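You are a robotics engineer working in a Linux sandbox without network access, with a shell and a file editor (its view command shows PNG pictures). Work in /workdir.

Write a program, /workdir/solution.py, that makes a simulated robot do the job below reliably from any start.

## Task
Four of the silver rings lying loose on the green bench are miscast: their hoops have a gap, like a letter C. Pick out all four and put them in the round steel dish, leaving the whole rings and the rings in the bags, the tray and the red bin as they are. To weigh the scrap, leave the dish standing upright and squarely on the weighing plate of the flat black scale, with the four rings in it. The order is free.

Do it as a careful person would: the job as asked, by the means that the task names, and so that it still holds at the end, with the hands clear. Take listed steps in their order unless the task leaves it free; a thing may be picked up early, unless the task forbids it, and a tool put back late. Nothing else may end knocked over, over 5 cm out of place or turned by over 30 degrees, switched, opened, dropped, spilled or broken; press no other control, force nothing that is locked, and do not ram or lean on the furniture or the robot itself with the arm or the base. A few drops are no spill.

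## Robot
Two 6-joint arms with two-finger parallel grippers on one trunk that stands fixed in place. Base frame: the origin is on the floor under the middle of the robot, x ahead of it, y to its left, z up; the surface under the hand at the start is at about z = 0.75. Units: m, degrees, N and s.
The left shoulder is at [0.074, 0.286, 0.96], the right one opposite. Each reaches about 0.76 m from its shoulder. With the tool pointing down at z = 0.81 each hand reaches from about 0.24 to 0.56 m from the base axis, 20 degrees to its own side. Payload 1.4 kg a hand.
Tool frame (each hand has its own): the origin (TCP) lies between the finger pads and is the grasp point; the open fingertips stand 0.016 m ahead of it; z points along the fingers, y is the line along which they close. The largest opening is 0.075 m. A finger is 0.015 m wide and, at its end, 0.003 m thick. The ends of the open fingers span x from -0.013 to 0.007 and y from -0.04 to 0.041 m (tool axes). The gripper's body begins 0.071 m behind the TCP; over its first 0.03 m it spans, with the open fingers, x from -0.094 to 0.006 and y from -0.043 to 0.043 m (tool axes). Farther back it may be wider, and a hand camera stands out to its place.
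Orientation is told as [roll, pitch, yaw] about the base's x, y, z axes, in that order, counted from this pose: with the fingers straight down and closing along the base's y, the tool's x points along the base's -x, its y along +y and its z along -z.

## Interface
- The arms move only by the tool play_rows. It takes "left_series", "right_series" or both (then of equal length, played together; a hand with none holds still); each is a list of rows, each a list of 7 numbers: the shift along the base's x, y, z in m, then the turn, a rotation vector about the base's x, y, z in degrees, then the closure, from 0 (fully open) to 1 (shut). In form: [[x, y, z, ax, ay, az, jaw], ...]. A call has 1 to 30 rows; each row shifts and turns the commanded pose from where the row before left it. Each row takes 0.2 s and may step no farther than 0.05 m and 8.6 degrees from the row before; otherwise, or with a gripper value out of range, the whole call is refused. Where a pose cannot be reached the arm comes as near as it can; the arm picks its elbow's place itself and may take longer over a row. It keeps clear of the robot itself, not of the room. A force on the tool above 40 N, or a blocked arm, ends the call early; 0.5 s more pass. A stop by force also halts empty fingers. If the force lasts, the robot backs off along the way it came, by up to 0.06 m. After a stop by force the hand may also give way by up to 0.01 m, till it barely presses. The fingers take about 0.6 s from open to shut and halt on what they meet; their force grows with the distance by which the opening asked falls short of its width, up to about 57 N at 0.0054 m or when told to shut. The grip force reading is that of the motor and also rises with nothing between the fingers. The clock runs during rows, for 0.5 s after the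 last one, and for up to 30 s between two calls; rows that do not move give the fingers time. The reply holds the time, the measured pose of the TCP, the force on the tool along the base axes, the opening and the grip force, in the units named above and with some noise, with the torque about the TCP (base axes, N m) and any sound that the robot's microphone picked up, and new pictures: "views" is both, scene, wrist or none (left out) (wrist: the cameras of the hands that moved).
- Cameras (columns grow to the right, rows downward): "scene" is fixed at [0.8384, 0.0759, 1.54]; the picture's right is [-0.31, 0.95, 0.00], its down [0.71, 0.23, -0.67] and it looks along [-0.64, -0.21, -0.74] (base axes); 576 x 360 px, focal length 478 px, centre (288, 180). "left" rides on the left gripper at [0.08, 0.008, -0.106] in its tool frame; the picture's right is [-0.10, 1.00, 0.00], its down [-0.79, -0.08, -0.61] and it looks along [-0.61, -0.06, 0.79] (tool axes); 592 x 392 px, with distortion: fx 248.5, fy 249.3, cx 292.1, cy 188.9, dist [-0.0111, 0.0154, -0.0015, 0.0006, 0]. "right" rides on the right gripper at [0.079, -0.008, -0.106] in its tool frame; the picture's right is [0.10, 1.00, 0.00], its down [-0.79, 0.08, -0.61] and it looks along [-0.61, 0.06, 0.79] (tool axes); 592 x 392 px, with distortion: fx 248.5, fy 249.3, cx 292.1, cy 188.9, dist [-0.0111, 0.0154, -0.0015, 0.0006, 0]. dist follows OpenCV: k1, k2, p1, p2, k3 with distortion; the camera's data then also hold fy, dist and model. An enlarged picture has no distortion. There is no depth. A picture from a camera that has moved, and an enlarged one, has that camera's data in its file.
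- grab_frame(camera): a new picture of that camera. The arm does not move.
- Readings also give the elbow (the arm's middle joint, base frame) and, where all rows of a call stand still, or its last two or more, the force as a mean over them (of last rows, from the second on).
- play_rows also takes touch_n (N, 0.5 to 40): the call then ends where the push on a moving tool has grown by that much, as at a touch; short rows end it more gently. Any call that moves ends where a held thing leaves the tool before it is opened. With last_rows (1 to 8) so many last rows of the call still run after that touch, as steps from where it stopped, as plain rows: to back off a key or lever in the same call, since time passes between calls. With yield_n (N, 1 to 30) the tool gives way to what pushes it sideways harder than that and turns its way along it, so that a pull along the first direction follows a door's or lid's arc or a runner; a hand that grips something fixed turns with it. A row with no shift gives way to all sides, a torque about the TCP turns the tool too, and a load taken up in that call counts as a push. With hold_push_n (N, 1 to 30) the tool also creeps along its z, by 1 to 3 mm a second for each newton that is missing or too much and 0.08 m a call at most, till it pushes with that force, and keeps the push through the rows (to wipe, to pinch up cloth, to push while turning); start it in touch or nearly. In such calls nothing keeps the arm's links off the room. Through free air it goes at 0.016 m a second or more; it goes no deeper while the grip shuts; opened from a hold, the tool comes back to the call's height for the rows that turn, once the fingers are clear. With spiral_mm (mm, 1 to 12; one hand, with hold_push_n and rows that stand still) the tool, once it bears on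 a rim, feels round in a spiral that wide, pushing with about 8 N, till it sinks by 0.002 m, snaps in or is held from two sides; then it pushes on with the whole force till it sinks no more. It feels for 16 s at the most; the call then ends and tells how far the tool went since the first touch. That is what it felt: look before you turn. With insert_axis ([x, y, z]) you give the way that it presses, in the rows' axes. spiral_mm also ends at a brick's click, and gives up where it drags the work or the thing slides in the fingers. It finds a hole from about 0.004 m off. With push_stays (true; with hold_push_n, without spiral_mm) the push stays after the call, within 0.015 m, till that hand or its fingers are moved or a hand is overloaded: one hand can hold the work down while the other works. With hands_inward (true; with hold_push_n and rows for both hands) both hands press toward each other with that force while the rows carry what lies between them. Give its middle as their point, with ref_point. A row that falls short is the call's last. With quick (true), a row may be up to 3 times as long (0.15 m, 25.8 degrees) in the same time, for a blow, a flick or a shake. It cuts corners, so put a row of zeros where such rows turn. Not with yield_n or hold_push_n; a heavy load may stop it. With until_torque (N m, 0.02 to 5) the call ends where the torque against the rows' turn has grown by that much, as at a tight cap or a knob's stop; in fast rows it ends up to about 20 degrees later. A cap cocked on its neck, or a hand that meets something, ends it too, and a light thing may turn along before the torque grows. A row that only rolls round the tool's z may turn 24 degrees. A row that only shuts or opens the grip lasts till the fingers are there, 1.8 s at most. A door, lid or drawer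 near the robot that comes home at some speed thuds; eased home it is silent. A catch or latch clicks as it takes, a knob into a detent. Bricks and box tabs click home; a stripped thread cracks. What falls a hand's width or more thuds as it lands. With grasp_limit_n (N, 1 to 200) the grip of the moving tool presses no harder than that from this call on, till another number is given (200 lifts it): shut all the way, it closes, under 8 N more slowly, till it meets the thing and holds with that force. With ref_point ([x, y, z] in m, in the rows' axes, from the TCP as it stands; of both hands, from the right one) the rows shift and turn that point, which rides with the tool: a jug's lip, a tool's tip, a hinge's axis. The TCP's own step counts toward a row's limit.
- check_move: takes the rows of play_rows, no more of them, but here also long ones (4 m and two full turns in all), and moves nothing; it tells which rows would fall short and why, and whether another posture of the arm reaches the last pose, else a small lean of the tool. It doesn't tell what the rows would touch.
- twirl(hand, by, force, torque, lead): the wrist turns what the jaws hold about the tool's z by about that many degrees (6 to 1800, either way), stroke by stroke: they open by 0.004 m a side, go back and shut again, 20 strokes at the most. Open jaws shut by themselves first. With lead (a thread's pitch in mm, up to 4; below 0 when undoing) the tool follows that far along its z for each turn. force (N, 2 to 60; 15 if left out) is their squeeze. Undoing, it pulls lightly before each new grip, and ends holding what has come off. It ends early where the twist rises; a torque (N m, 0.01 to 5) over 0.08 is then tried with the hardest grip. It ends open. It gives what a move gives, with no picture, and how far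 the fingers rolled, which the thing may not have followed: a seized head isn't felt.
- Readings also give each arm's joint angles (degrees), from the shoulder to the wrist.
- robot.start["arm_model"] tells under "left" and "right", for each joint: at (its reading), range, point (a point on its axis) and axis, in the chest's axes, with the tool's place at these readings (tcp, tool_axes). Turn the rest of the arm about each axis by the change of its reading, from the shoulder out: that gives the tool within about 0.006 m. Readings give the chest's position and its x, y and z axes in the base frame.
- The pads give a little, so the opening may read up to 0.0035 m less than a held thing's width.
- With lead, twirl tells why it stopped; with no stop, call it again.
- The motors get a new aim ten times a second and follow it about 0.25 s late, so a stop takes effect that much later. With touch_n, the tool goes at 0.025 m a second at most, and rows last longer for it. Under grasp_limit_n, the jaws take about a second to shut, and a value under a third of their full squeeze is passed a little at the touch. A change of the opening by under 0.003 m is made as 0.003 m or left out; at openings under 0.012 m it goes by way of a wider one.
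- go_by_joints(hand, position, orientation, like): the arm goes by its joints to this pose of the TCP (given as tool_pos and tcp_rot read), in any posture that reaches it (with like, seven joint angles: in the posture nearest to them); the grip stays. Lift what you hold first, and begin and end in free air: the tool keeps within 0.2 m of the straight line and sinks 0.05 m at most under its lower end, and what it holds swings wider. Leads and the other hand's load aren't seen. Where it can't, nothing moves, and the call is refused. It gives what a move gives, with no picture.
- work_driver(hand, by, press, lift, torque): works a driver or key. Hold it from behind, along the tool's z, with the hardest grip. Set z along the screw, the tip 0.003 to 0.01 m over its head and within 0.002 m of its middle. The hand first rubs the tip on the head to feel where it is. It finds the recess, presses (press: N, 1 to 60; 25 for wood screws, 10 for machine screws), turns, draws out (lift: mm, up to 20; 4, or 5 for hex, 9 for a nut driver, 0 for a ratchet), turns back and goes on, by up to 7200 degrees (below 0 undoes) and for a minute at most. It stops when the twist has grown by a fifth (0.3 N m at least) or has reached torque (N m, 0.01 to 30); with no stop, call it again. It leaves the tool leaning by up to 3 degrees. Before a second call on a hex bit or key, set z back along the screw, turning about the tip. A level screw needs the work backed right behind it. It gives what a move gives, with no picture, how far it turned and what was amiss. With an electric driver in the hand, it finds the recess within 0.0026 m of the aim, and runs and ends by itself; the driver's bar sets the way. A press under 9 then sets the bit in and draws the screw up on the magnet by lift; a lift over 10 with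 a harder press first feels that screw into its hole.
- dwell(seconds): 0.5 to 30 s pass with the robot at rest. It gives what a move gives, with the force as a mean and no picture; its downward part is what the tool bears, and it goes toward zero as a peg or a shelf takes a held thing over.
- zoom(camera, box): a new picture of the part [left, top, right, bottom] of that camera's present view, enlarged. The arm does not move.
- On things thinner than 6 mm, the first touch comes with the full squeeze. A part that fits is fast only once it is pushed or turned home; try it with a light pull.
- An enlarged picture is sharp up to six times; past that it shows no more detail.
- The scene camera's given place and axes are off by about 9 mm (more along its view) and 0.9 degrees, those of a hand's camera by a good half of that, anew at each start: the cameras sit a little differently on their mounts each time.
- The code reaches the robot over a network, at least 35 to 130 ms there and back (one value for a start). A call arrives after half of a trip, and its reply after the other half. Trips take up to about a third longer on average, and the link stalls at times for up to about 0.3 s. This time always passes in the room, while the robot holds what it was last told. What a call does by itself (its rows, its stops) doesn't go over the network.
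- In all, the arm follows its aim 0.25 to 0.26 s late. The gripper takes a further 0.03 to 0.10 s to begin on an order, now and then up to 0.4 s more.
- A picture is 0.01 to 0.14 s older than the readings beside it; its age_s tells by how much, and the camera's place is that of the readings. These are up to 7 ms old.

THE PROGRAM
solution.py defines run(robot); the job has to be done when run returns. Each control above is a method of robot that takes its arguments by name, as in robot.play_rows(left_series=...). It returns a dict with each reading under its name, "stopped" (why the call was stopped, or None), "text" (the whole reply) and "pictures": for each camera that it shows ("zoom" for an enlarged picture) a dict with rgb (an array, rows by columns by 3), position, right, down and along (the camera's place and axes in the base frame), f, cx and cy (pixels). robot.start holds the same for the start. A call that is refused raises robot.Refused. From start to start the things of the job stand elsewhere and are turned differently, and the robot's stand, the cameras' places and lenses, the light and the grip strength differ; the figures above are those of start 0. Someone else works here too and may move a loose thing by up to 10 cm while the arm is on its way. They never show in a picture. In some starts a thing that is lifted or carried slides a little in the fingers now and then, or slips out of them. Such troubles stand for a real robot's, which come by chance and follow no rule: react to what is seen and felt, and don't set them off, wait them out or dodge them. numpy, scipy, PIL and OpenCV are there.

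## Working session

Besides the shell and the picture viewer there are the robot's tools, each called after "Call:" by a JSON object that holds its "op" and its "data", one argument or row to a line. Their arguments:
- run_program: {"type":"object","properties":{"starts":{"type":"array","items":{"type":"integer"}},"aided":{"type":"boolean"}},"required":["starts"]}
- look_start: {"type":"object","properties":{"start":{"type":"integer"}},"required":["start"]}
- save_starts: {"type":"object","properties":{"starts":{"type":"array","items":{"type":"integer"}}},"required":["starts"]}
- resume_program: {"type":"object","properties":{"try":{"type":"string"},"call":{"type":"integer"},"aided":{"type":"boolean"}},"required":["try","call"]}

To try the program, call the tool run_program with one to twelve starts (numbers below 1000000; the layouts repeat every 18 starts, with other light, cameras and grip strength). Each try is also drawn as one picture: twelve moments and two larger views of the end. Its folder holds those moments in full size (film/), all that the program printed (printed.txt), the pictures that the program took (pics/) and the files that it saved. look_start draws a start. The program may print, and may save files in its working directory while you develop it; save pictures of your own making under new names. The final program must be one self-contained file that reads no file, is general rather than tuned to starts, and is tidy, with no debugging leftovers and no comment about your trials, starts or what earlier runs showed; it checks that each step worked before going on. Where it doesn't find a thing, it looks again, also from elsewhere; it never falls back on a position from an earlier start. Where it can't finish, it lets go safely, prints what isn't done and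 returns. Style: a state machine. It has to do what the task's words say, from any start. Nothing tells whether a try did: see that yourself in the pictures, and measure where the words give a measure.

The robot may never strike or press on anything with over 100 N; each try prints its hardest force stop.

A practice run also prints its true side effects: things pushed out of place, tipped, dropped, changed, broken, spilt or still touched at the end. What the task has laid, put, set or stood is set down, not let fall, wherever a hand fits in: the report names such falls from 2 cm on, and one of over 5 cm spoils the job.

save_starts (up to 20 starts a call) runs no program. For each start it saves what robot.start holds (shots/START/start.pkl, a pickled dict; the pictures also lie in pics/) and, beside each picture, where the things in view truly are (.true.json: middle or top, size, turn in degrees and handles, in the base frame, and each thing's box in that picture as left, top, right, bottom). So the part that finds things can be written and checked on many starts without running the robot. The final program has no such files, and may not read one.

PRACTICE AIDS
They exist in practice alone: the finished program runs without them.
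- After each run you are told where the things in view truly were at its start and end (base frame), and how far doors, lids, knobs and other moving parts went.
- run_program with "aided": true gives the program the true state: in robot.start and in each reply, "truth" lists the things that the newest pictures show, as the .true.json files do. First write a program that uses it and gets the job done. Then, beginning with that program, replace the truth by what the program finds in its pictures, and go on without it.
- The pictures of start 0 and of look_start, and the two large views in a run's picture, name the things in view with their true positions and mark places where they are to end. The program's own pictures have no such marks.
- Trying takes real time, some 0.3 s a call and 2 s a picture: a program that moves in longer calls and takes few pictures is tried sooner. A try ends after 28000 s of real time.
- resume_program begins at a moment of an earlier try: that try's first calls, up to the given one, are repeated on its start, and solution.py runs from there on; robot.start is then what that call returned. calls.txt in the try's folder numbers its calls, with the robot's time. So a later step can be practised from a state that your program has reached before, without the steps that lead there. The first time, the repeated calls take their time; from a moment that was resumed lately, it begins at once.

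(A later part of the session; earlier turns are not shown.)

Call:
{"op": "run_program", "data": {
  "starts": [300,301,302,303,304,305,306,307,308]
}}

```text
start 300: the program ran to its end; ended at 312 s after 145 calls; force stops 0; side effects: none; picture: runs/022_start300/film.png
truly, at the start (base frame, m): miscast open ring middle [0.307, -0.205, 0.754], turned -58.0 degrees; steel weighing dish middle [0.532, -0.147, 0.771], turned 5.0 degrees; miscast open ring middle [0.367, -0.074, 0.754], turned 97.0 degrees; miscast open ring middle [0.398, -0.159, 0.754], turned 79.0 degrees; miscast open ring middle [0.239, -0.097, 0.754], turned 164.0 degrees; bench scale pan top [0.462, 0.08, 0.768], turned 90.0 degrees; slim ring middle [0.39, -0.299, 0.752], turned 90.0 degrees; bench scale middle [0.48, 0.08, 0.759], turned 90.0 degrees; bench scale tare button middle [0.566, 0.135, 0.769], slid to -0.0 (shut 0.0, open 0.002); small signet ring middle [0.568, -0.433, 0.755], turned -38.0 degrees; slim ring middle [0.586, -0.419, 0.756], turned -109.0 degrees; slim ring middle [0.556, -0.461, 0.752], turned 112.0 degrees; faceted band ring middle [0.564, 0.211, 0.759], turned -20.0 degrees; small signet ring middle [0.598, -0.415, 0.753], turned 124.0 degrees; small signet ring middle [0.597, -0.423, 0.762], turned -27.0 degrees; small signet ring middle [0.594, -0.44, 0.756], turned -161.0 degrees
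truly, at the end (base frame, m): miscast open ring middle [0.48, 0.06, 0.786], turned 134.0 degrees; steel weighing dish middle [0.463, 0.081, 0.789], turned 30.0 degrees; miscast open ring middle [0.452, 0.106, 0.786], turned -19.0 degrees; miscast open ring middle [0.493, 0.094, 0.786], turned 124.0 degrees; miscast open ring middle [0.437, 0.069, 0.786], turned 164.0 degrees; bench scale pan top [0.462, 0.08, 0.768], turned 90.0 degrees; slim ring middle [0.39, -0.299, 0.752], turned 90.0 degrees; inspection lamp cord middle [0.35, 0.496, 0.754]; ring sizing stick middle [0.49, 0.48, 0.851], turned 90.0 degrees; faceted band ring middle [0.551, 0.321, 0.753], turned 24.0 degrees; faceted band ring middle [0.558, 0.308, 0.761], turned 4.0 degrees; faceted band ring middle [0.557, 0.29, 0.759], turned -65.0 degrees; faceted band ring middle [0.548, 0.259, 0.757], turned -83.0 degrees; faceted band ring middle [0.554, 0.29, 0.753], turned -109.0 degrees; faceted band ring middle [0.565, 0.331, 0.759], turned -39.0 degrees; faceted band ring middle [0.567, 0.343, 0.753], turned 81.0 degrees
truly, parts that move: bench scale tare button slides from 0 (shut) to 2 (open) mm: -0 at the start, -0 to -0 on the way, -0 at the end; lower lamp arm turns from -25 (shut) to 15 (open) degrees: -0 at the start, -0 to -0 on the way, -0 at the end; upper lamp arm turns from -35 (shut) to 25 (open) degrees: -0 at the start, -0 to -0 on the way, -0 at the end; inspection lamp switch slides from 0 (shut) to 2 (open) mm: -0 at the start, -0 to -0 on the way, -0 at the end

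start 301: the program ran to its end; ended at 354 s after 175 calls; force stops 0; side effects: none; picture: runs/022_start301/film.png
truly, at the start (base frame, m): miscast open ring middle [0.359, -0.075, 0.754], turned 16.0 degrees; steel weighing dish middle [0.503, -0.063, 0.771], turned -179.0 degrees; miscast open ring middle [0.225, -0.078, 0.754], turned 63.0 degrees; miscast open ring middle [0.221, -0.03, 0.754], turned 45.0 degrees; miscast open ring middle [0.277, 0.027, 0.754], turned -45.0 degrees; bench scale pan top [0.412, 0.13, 0.768], turned 90.0 degrees; bench scale middle [0.43, 0.13, 0.759], turned 90.0 degrees; bench scale tare button middle [0.516, 0.185, 0.769], slid to -0.0 (shut 0.0, open 0.002); faceted band ring middle [0.514, 0.261, 0.759], turned -20.0 degrees; faceted band ring middle [0.499, 0.309, 0.757], turned -83.0 degrees; faceted band ring middle [0.507, 0.302, 0.756], turned -31.0 degrees; faceted band ring middle [0.542, 0.291, 0.772], turned -120.0 degrees; small signet ring middle [0.282, -0.724, 0.757], turned 90.0 degrees; faceted band ring middle [0.551, 0.271, 0.761], turned 128.0 degrees; domed ring middle [0.188, -0.724, 0.758], turned 90.0 degrees; slim ring middle [0.34, -0.249, 0.752], turned 90.0 degrees
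truly, at the end (base frame, m): miscast open ring middle [0.422, 0.109, 0.786], turned 142.0 degrees; steel weighing dish middle [0.41, 0.132, 0.789], turned -155.0 degrees; miscast open ring middle [0.39, 0.144, 0.786], turned -49.0 degrees; miscast open ring middle [0.392, 0.103, 0.786], turned 90.0 degrees; miscast open ring middle [0.44, 0.145, 0.786], turned -47.0 degrees; bench scale pan top [0.412, 0.13, 0.768], turned 90.0 degrees; inspection lamp plug middle [0.187, 0.57, 0.812], turned 90.0 degrees; slim ring middle [0.34, -0.249, 0.752], turned 90.0 degrees; inspection lamp cord middle [0.3, 0.545, 0.754]; ring sizing stick middle [0.44, 0.53, 0.851], turned 90.0 degrees; faceted band ring middle [0.499, 0.309, 0.757], turned -83.0 degrees; faceted band ring middle [0.508, 0.357, 0.761], turned 4.0 degrees; faceted band ring middle [0.501, 0.371, 0.753], turned 24.0 degrees; faceted band ring middle [0.507, 0.34, 0.759], turned -65.0 degrees; faceted band ring middle [0.505, 0.34, 0.753], turned -109.0 degrees; faceted band ring middle [0.507, 0.302, 0.756], turned -31.0 degrees
truly, parts that move: bench scale tare button slides from 0 (shut) to 2 (open) mm: -0 at the start, -0 to -0 on the way, -0 at the end

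start 302: the program ran to its end; ended at 304 s after 134 calls; force stops 0; side effects: none; picture: runs/022_start302/film.png
truly, at the start (base frame, m): miscast open ring middle [0.401, 0.017, 0.754], turned 6.0 degrees; steel weighing dish middle [0.592, -0.081, 0.771], turned 3.0 degrees; miscast open ring middle [0.301, 0.032, 0.754], turned 57.0 degrees; miscast open ring middle [0.389, -0.12, 0.754], turned 179.0 degrees; miscast open ring middle [0.377, -0.027, 0.754], turned -13.0 degrees; bench scale pan top [0.512, 0.13, 0.768], turned 90.0 degrees; slim ring middle [0.44, -0.249, 0.752], turned 90.0 degrees; bench scale middle [0.53, 0.13, 0.759], turned 90.0 degrees; bench scale tare button middle [0.616, 0.185, 0.769], slid to -0.0 (shut 0.0, open 0.002); faceted band ring middle [0.614, 0.261, 0.759], turned -20.0 degrees; faceted band ring middle [0.598, 0.309, 0.757], turned -83.0 degrees; faceted band ring middle [0.607, 0.302, 0.756], turned -31.0 degrees; faceted band ring middle [0.621, 0.297, 0.767], turned -58.0 degrees; faceted band ring middle [0.623, 0.292, 0.763], turned 12.0 degrees; faceted band ring middle [0.623, 0.305, 0.767], turned 132.0 degrees; faceted band ring middle [0.632, 0.28, 0.759], turned -42.0 degrees
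truly, at the end (base frame, m): miscast open ring middle [0.491, 0.14, 0.786], turned -6.0 degrees; steel weighing dish middle [0.513, 0.126, 0.789], turned 25.0 degrees; miscast open ring middle [0.491, 0.108, 0.786], turned 44.0 degrees; miscast open ring middle [0.521, 0.165, 0.786], turned -132.0 degrees; miscast open ring middle [0.526, 0.098, 0.786], turned 46.0 degrees; bench scale pan top [0.512, 0.13, 0.768], turned 90.0 degrees; inspection lamp plug middle [0.287, 0.57, 0.812], turned 90.0 degrees; slim ring middle [0.44, -0.249, 0.752], turned 90.0 degrees; inspection lamp cord middle [0.4, 0.546, 0.754]; ring sizing stick middle [0.54, 0.53, 0.851], turned 90.0 degrees; faceted band ring middle [0.598, 0.309, 0.757], turned -83.0 degrees; faceted band ring middle [0.601, 0.371, 0.753], turned 24.0 degrees; faceted band ring middle [0.608, 0.358, 0.761], turned 4.0 degrees; faceted band ring middle [0.607, 0.34, 0.759], turned -65.0 degrees; domed ring middle [0.288, -0.724, 0.758], turned 90.0 degrees; faceted band ring middle [0.604, 0.34, 0.753], turned -109.0 degrees
truly, parts that move: bench scale tare button slides from 0 (shut) to 2 (open) mm: -0 at the start, -0 to -0 on the way, -0 at the end; lower lamp arm turns from -25 (shut) to 15 (open) degrees: -0 at the start, -0 to -0 on the way, -0 at the end; upper lamp arm turns from -35 (shut) to 25 (open) degrees: -0 at the start, -0 to -0 on the way, -0 at the end

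start 303: the program ran to its end; ended at 369 s after 164 calls; force stops 0; side effects: none; picture: runs/022_start303/film.png
truly, at the start (base frame, m): miscast open ring middle [0.394, -0.152, 0.754], turned -34.0 degrees; steel weighing dish middle [0.528, -0.163, 0.771], turned -88.0 degrees; miscast open ring middle [0.301, -0.1, 0.754], turned -137.0 degrees; miscast open ring middle [0.373, 0.103, 0.754], turned 28.0 degrees; miscast open ring middle [0.288, -0.062, 0.754], turned -64.0 degrees; bench scale pan top [0.512, 0.13, 0.768], turned 90.0 degrees; slim ring middle [0.44, -0.249, 0.752], turned 90.0 degrees; bench scale middle [0.53, 0.13, 0.759], turned 90.0 degrees; bench scale tare button middle [0.616, 0.185, 0.769], slid to -0.0 (shut 0.0, open 0.002)
truly, at the end (base frame, m): miscast open ring middle [0.513, 0.098, 0.786], turned 76.0 degrees; steel weighing dish middle [0.512, 0.133, 0.789], turned -63.0 degrees; miscast open ring middle [0.54, 0.12, 0.786], turned -136.0 degrees; miscast open ring middle [0.498, 0.151, 0.786], turned 46.0 degrees; miscast open ring middle [0.49, 0.122, 0.786], turned -136.0 degrees; bench scale pan top [0.512, 0.13, 0.768], turned 90.0 degrees; inspection lamp plug middle [0.287, 0.57, 0.812], turned 90.0 degrees; slim ring middle [0.44, -0.249, 0.752], turned 90.0 degrees; inspection lamp cord middle [0.4, 0.546, 0.754]; ring sizing stick middle [0.54, 0.53, 0.851], turned 90.0 degrees; domed ring middle [0.288, -0.724, 0.758], turned 90.0 degrees; slim ring middle [0.606, -0.411, 0.752], turned 112.0 degrees; faceted band ring middle [0.598, 0.309, 0.757], turned -83.0 degrees; faceted band ring middle [0.601, 0.371, 0.753], turned 24.0 degrees; small signet ring middle [0.608,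 -0.453, 0.753], turned 109.0 degrees; faceted band ring middle [0.608, 0.358, 0.761], turned 4.0 degrees
truly, parts that move: bench scale tare button slides from 0 (shut) to 2 (open) mm: -0 at the start, -0 to -0 on the way, -0 at the end; lower lamp arm turns from -25 (shut) to 15 (open) degrees: -0 at the start, -0 to -0 on the way, -0 at the end; upper lamp arm turns from -35 (shut) to 25 (open) degrees: -0 at the start, -0 to -0 on the way, -0 at the end

start 304: the program ran to its end; ended at 332 s after 156 calls; force stops 0; side effects: none; picture: runs/022_start304/film.png
truly, at the start (base frame, m): miscast open ring middle [0.389, -0.016, 0.754], turned -98.0 degrees; steel weighing dish middle [0.53, -0.063, 0.771], turned 155.0 degrees; miscast open ring middle [0.208, 0.051, 0.754], turned -16.0 degrees; miscast open ring middle [0.319, -0.039, 0.754], turned 145.0 degrees; miscast open ring middle [0.325, 0.096, 0.754], turned -4.0 degrees; bench scale pan top [0.462, 0.18, 0.768], turned 90.0 degrees; slim ring middle [0.39, -0.199, 0.752], turned 90.0 degrees; bench scale middle [0.48, 0.18, 0.759], turned 90.0 degrees; bench scale tare button middle [0.566, 0.235, 0.769], slid to -0.0 (shut 0.0, open 0.002); faceted band ring middle [0.564, 0.311, 0.759], turned -20.0 degrees; small signet ring middle [0.568, -0.333, 0.755], turned -38.0 degrees; faceted band ring middle [0.549, 0.359, 0.757], turned -83.0 degrees; slim ring middle [0.586, -0.319, 0.756], turned -109.0 degrees; faceted band ring middle [0.557, 0.352, 0.756], turned -31.0 degrees; faceted band ring middle [0.571, 0.347, 0.767], turned -58.0 degrees; small signet ring middle [0.598, -0.315, 0.753], turned 124.0 degrees
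truly, at the end (base frame, m): miscast open ring middle [0.443, 0.175, 0.786], turned -165.0 degrees; steel weighing dish middle [0.463, 0.176, 0.789], turned 178.0 degrees; miscast open ring middle [0.449, 0.152, 0.786], turned 50.0 degrees; miscast open ring middle [0.452, 0.197, 0.786], turned 139.0 degrees; miscast open ring middle [0.49, 0.162, 0.786], turned 49.0 degrees; bench scale pan top [0.462, 0.18, 0.768], turned 90.0 degrees; slim ring middle [0.39, -0.199, 0.752], turned 90.0 degrees; inspection lamp cord middle [0.35, 0.595, 0.754]; bench scale middle [0.48, 0.18, 0.759], turned 90.0 degrees; faceted band ring middle [0.549, 0.359, 0.757], turned -83.0 degrees; domed ring middle [0.238, -0.674, 0.758], turned 90.0 degrees; ring sizing stick middle [0.49, 0.58, 0.851], turned 90.0 degrees; slim ring middle [0.556, -0.361, 0.752], turned 112.0 degrees; faceted band ring middle [0.558, 0.407, 0.761], turned 4.0 degrees; small signet ring middle [0.558, -0.403, 0.753], turned 109.0 degrees; faceted band ring middle [0.551, 0.421, 0.753], turned 24.0 degrees
truly, parts that move: bench scale tare button slides from 0 (shut) to 2 (open) mm: -0 at the start, -0 to -0 on the way, -0 at the end

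start 305: the program ran to its end; ended at 352 s after 164 calls; force stops 0; side effects: none; picture: runs/022_start305/film.png
truly, at the start (base frame, m): miscast open ring middle [0.235, -0.11, 0.754], turned 169.0 degrees; steel weighing dish middle [0.526, -0.166, 0.771], turned 58.0 degrees; miscast open ring middle [0.383, -0.083, 0.754], turned -156.0 degrees; miscast open ring middle [0.301, 0.007, 0.754], turned 77.0 degrees; miscast open ring middle [0.323, -0.075, 0.754], turned 66.0 degrees; bench scale pan top [0.462, 0.13, 0.768], turned 90.0 degrees; slim ring middle [0.39, -0.249, 0.752], turned 90.0 degrees; bench scale middle [0.48, 0.13, 0.759], turned 90.0 degrees; bench scale tare button middle [0.566, 0.185, 0.769], slid to -0.0 (shut 0.0, open 0.002); faceted band ring middle [0.564, 0.261, 0.759], turned -20.0 degrees; faceted band ring middle [0.548, 0.309, 0.757], turned -83.0 degrees; faceted band ring middle [0.557, 0.302, 0.756], turned -31.0 degrees; faceted band ring middle [0.571, 0.297, 0.767], turned -58.0 degrees; faceted band ring middle [0.573, 0.291, 0.763], turned 12.0 degrees; faceted band ring middle [0.582, 0.28, 0.759], turned -42.0 degrees; faceted band ring middle [0.573, 0.305, 0.767], turned 132.0 degrees
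truly, at the end (base frame, m): miscast open ring middle [0.448, 0.108, 0.786], turned -139.0 degrees; steel weighing dish middle [0.459, 0.131, 0.789], turned 86.0 degrees; miscast open ring middle [0.458, 0.159, 0.786], turned 141.0 degrees; miscast open ring middle [0.434, 0.138, 0.786], turned -3.0 degrees; miscast open ring middle [0.486, 0.133, 0.786], turned 132.0 degrees; bench scale pan top [0.462, 0.13, 0.768], turned 90.0 degrees; inspection lamp plug middle [0.237, 0.57, 0.812], turned 90.0 degrees; slim ring middle [0.39, -0.249, 0.752], turned 90.0 degrees; inspection lamp cord middle [0.35, 0.546, 0.754]; ring sizing stick middle [0.49, 0.53, 0.851], turned 90.0 degrees; faceted band ring middle [0.548, 0.309, 0.757], turned -83.0 degrees; faceted band ring middle [0.551, 0.371, 0.753], turned 24.0 degrees; faceted band ring middle [0.558, 0.358, 0.761], turned 4.0 degrees; faceted band ring middle [0.557, 0.34, 0.759], turned -65.0 degrees; slim ring middle [0.556, -0.411, 0.752], turned 112.0 degrees; faceted band ring middle [0.554, 0.34, 0.753], turned -109.0 degrees
truly, parts that move: bench scale tare button slides from 0 (shut) to 2 (open) mm: -0 at the start, -0 to -0 on the way, -0 at the end; upper lamp arm turns from -35 (shut) to 25 (open) degrees: -0 at the start, -0 to -0 on the way, -0 at the end

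start 306: the program ran to its end; ended at 306 s after 143 calls; force stops 0; side effects: none; picture: runs/022_start306/film.png
truly, at the start (base frame, m): miscast open ring middle [0.192, -0.124, 0.754], turned 10.0 degrees; steel weighing dish middle [0.458, -0.232, 0.771], turned -57.0 degrees; miscast open ring middle [0.306, -0.158, 0.754], turned 73.0 degrees; miscast open ring middle [0.328, -0.062, 0.754], turned -152.0 degrees; miscast open ring middle [0.194, 0.093, 0.754], turned -27.0 degrees; bench scale pan top [0.412, 0.08, 0.768], turned 90.0 degrees; slim ring middle [0.34, -0.299, 0.752], turned 90.0 degrees; bench scale middle [0.43, 0.08, 0.759], turned 90.0 degrees; small signet ring middle [0.518, -0.433, 0.755], turned -38.0 degrees; slim ring middle [0.536, -0.419, 0.756], turned -109.0 degrees; slim ring middle [0.506, -0.461, 0.752], turned 112.0 degrees; small signet ring middle [0.548, -0.415, 0.753], turned 124.0 degrees; small signet ring middle [0.547, -0.423, 0.762], turned -27.0 degrees; small signet ring middle [0.533, -0.462, 0.76], turned -111.0 degrees; small signet ring middle [0.534, -0.457, 0.763], turned -82.0 degrees; small signet ring middle [0.543, -0.441, 0.756], turned -161.0 degrees
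truly, at the end (base frame, m): miscast open ring middle [0.385, 0.071, 0.786], turned -47.0 degrees; steel weighing dish middle [0.413, 0.084, 0.789], turned -17.0 degrees; miscast open ring middle [0.425, 0.061, 0.786], turned 77.0 degrees; miscast open ring middle [0.439, 0.09, 0.786], turned 142.0 degrees; miscast open ring middle [0.396, 0.106, 0.786], turned -19.0 degrees; bench scale pan top [0.412, 0.08, 0.768], turned 90.0 degrees; slim ring middle [0.34, -0.299, 0.752], turned 90.0 degrees; inspection lamp cord middle [0.3, 0.495, 0.754]; ring sizing stick middle [0.44, 0.48, 0.851], turned 90.0 degrees; faceted band ring middle [0.501, 0.321, 0.753], turned 24.0 degrees; faceted band ring middle [0.508, 0.307, 0.761], turned 4.0 degrees; faceted band ring middle [0.515, 0.331, 0.759], turned -39.0 degrees; faceted band ring middle [0.507, 0.29, 0.759], turned -65.0 degrees; faceted band ring middle [0.505, 0.29, 0.753], turned -109.0 degrees; faceted band ring middle [0.499, 0.259, 0.757], turned -83.0 degrees; faceted band ring middle [0.517, 0.342, 0.753], turned 81.0 degrees
truly, parts that move: bench scale tare button slides from 0 (shut) to 2 (open) mm: -0 at the start, -0 to -0 on the way, -0 at the end; upper lamp arm turns from -35 (shut) to 25 (open) degrees: -0 at the start, -0 to -0 on the way, -0 at the end; lower lamp arm turns from -25 (shut) to 15 (open) degrees: -0 at the start, -0 to -0 on the way, -0 at the end

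start 307: the program ran to its end; ended at 395 s after 190 calls; force stops 0; side effects: none; picture: runs/022_start307/film.png
truly, at the start (base frame, m): miscast open ring middle [0.411, -0.054, 0.754], turned 14.0 degrees; steel weighing dish middle [0.576, -0.117, 0.771], turned -4.0 degrees; miscast open ring middle [0.355, 0.091, 0.754], turned -11.0 degrees; miscast open ring middle [0.388, -0.102, 0.754], turned 154.0 degrees; miscast open ring middle [0.23, 0.073, 0.754], turned 76.0 degrees; bench scale pan top [0.512, 0.13, 0.768], turned 90.0 degrees; slim ring middle [0.44, -0.249, 0.752], turned 90.0 degrees; bench scale middle [0.53, 0.13, 0.759], turned 90.0 degrees; bench scale tare button middle [0.616, 0.185, 0.769], slid to -0.0 (shut 0.0, open 0.002); faceted band ring middle [0.614, 0.261, 0.759], turned -20.0 degrees; faceted band ring middle [0.598, 0.309, 0.757], turned -83.0 degrees; faceted band ring middle [0.607, 0.302, 0.756], turned -31.0 degrees; faceted band ring middle [0.621, 0.297, 0.767], turned -58.0 degrees; faceted band ring middle [0.623, 0.292, 0.763], turned 12.0 degrees; faceted band ring middle [0.632, 0.28, 0.759], turned -42.0 degrees; faceted band ring middle [0.623, 0.305, 0.767], turned 132.0 degrees
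truly, at the end (base frame, m): miscast open ring middle [0.475, 0.131, 0.786], turned 0.0 degrees; steel weighing dish middle [0.51, 0.131, 0.789], turned 23.0 degrees; miscast open ring middle [0.534, 0.116, 0.786], turned -36.0 degrees; miscast open ring middle [0.506, 0.155, 0.786], turned 129.0 degrees; miscast open ring middle [0.496, 0.106, 0.786], turned 74.0 degrees; bench scale pan top [0.512, 0.13, 0.768], turned 90.0 degrees; slim ring middle [0.44, -0.249, 0.752], turned 90.0 degrees; inspection lamp cord middle [0.4, 0.546, 0.754]; ring sizing stick middle [0.54, 0.53, 0.851], turned 90.0 degrees; domed ring middle [0.288, -0.724, 0.758], turned 90.0 degrees; faceted band ring middle [0.598, 0.309, 0.757], turned -83.0 degrees; faceted band ring middle [0.601, 0.371, 0.753], turned 24.0 degrees; faceted band ring middle [0.608, 0.358, 0.761], turned 4.0 degrees; faceted band ring middle [0.607, 0.34, 0.759], turned -65.0 degrees; faceted band ring middle [0.604, 0.34, 0.753], turned -109.0 degrees; slim ring middle [0.606, -0.411, 0.752], turned 112.0 degrees
truly, parts that move: bench scale tare button slides from 0 (shut) to 2 (open) mm: -0 at the start, -0 to -0 on the way, -0 at the end; lower lamp arm turns from -25 (shut) to 15 (open) degrees: -0 at the start, -0 to -0 on the way, -0 at the end; upper lamp arm turns from -35 (shut) to 25 (open) degrees: -0 at the start, -0 to -0 on the way, -0 at the end; inspection lamp switch slides from 0 (shut) to 2 (open) mm: -0 at the start, -0 to -0 on the way, -0 at the end
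pinch: the arm does not get to its place

start 308: the program ran to its end; ended at 405 s after 186 calls; force stops 0; side effects: none; picture: runs/022_start308/film.png
truly, at the start (base frame, m): miscast open ring middle [0.365, -0.176, 0.754], turned -20.0 degrees; steel weighing dish middle [0.528, -0.175, 0.771], turned -94.0 degrees; miscast open ring middle [0.379, 0.001, 0.754], turned 177.0 degrees; miscast open ring middle [0.41, -0.089, 0.754], turned -177.0 degrees; miscast open ring middle [0.263, 0.124, 0.754], turned -44.0 degrees; bench scale pan top [0.462, 0.13, 0.768], turned 90.0 degrees; slim ring middle [0.39, -0.249, 0.752], turned 90.0 degrees; bench scale middle [0.48, 0.13, 0.759], turned 90.0 degrees; bench scale tare button middle [0.566, 0.185, 0.769], slid to -0.0 (shut 0.0, open 0.002); faceted band ring middle [0.564, 0.261, 0.759], turned -20.0 degrees; small signet ring middle [0.568, -0.383, 0.755], turned -38.0 degrees; slim ring middle [0.586, -0.369, 0.756], turned -109.0 degrees; small signet ring middle [0.598, -0.365, 0.753], turned 124.0 degrees; slim ring middle [0.556, -0.411, 0.752], turned 112.0 degrees; small signet ring middle [0.597, -0.373, 0.762], turned -27.0 degrees; faceted band ring middle [0.548, 0.309, 0.757], turned -83.0 degrees
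truly, at the end (base frame, m): miscast open ring middle [0.452, 0.157, 0.786], turned -39.0 degrees; steel weighing dish middle [0.462, 0.133, 0.789], turned -62.0 degrees; miscast open ring middle [0.477, 0.114, 0.786], turned -65.0 degrees; miscast open ring middle [0.49, 0.152, 0.786], turned -129.0 degrees; miscast open ring middle [0.429, 0.118, 0.786], turned 10.0 degrees; bench scale pan top [0.462, 0.13, 0.768], turned 90.0 degrees; slim ring middle [0.39, -0.249, 0.752], turned 90.0 degrees; inspection lamp cord middle [0.35, 0.546, 0.754]; ring sizing stick middle [0.49, 0.53, 0.851], turned 90.0 degrees; faceted band ring middle [0.548, 0.309, 0.757], turned -83.0 degrees; faceted band ring middle [0.551, 0.371, 0.753], turned 24.0 degrees; faceted band ring middle [0.558, 0.358, 0.761], turned 4.0 degrees; faceted band ring middle [0.557, 0.34, 0.759], turned -65.0 degrees; faceted band ring middle [0.554, 0.34, 0.753], turned -109.0 degrees; slim ring middle [0.556, -0.411, 0.752], turned 112.0 degrees; faceted band ring middle [0.565, 0.381, 0.759], turned -39.0 degrees
truly, parts that move: bench scale tare button slides from 0 (shut) to 2 (open) mm: -0 at the start, -0 to -0 on the way, -0 at the end; upper lamp arm turns from -35 (shut) to 25 (open) degrees: -0 at the start, -0 to -0 on the way, -0 at the end; lower lamp arm turns from -25 (shut) to 15 (open) degrees: -0 at the start, -0 to -0 on the way, -0 at the end
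```

```bash
cd /workdir/runs/022_start307; ls; ls pics | wc -l; wc calls.txt; sed -n 50,125p calls.txt | cut -c1-260
```

```text
calls.txt
film
film.png
pics
printed.txt
solution.py
138
 190  760 3979 calls.txt
50 122.1 s play_rows
51 123.9 s play_rows
52 124.0 s grab_frame
53 124.6 s zoom
54 126.1 s play_rows
55 127.8 s play_rows
56 130.1 s play_rows
57 132.2 s play_rows
58 135.5 s play_rows
59 136.5 s play_rows
60 141.4 s play_rows
61 141.5 s grab_frame
62 142.3 s grab_frame
63 144.8 s play_rows
64 146.0 s play_rows
65 148.2 s play_rows
66 149.6 s play_rows
67 152.2 s play_rows
68 157.0 s play_rows
69 157.1 s grab_frame
70 157.8 s zoom
71 160.8 s play_rows
72 160.9 s grab_frame
73 161.9 s zoom
74 165.2 s play_rows
75 167.0 s play_rows
76 167.1 s grab_frame
77 167.9 s zoom
78 169.4 s play_rows
79 171.0 s play_rows
80 173.2 s play_rows
81 175.4 s play_rows
82 178.8 s play_rows
83 179.9 s play_rows
84 184.1 s play_rows
85 184.2 s grab_frame
86 184.9 s grab_frame
87 187.7 s play_rows
88 188.8 s play_rows
89 191.2 s play_rows
90 192.6 s play_rows
91 195.0 s play_rows
92 197.6 s play_rows
93 197.7 s grab_frame
94 198.4 s zoom
95 201.4 s play_rows
96 201.5 s grab_frame
97 202.3 s zoom
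98 210.2 s play_rows
99 213.0 s play_rows
100 214.8 s play_rows
101 214.9 s grab_frame
102 215.6 s zoom
103 217.3 s play_rows
104 219.2 s play_rows
105 220.2 s play_rows
106 222.6 s play_rows
107 225.0 s play_rows
108 228.3 s play_rows
109 233.5 s play_rows
110 233.6 s grab_frame
111 234.4 s grab_frame
112 236.9 s play_rows
113 239.1 s play_rows
114 240.5 s play_rows
115 243.2 s play_rows
116 245.8 s play_rows
117 245.9 s grab_frame
118 246.7 s zoom
119 249.5 s play_rows
120 249.6 s grab_frame
121 250.6 s zoom
122 256.8 s play_rows
123 258.6 s play_rows
124 258.7 s grab_frame
125 259.4 s zoom
```

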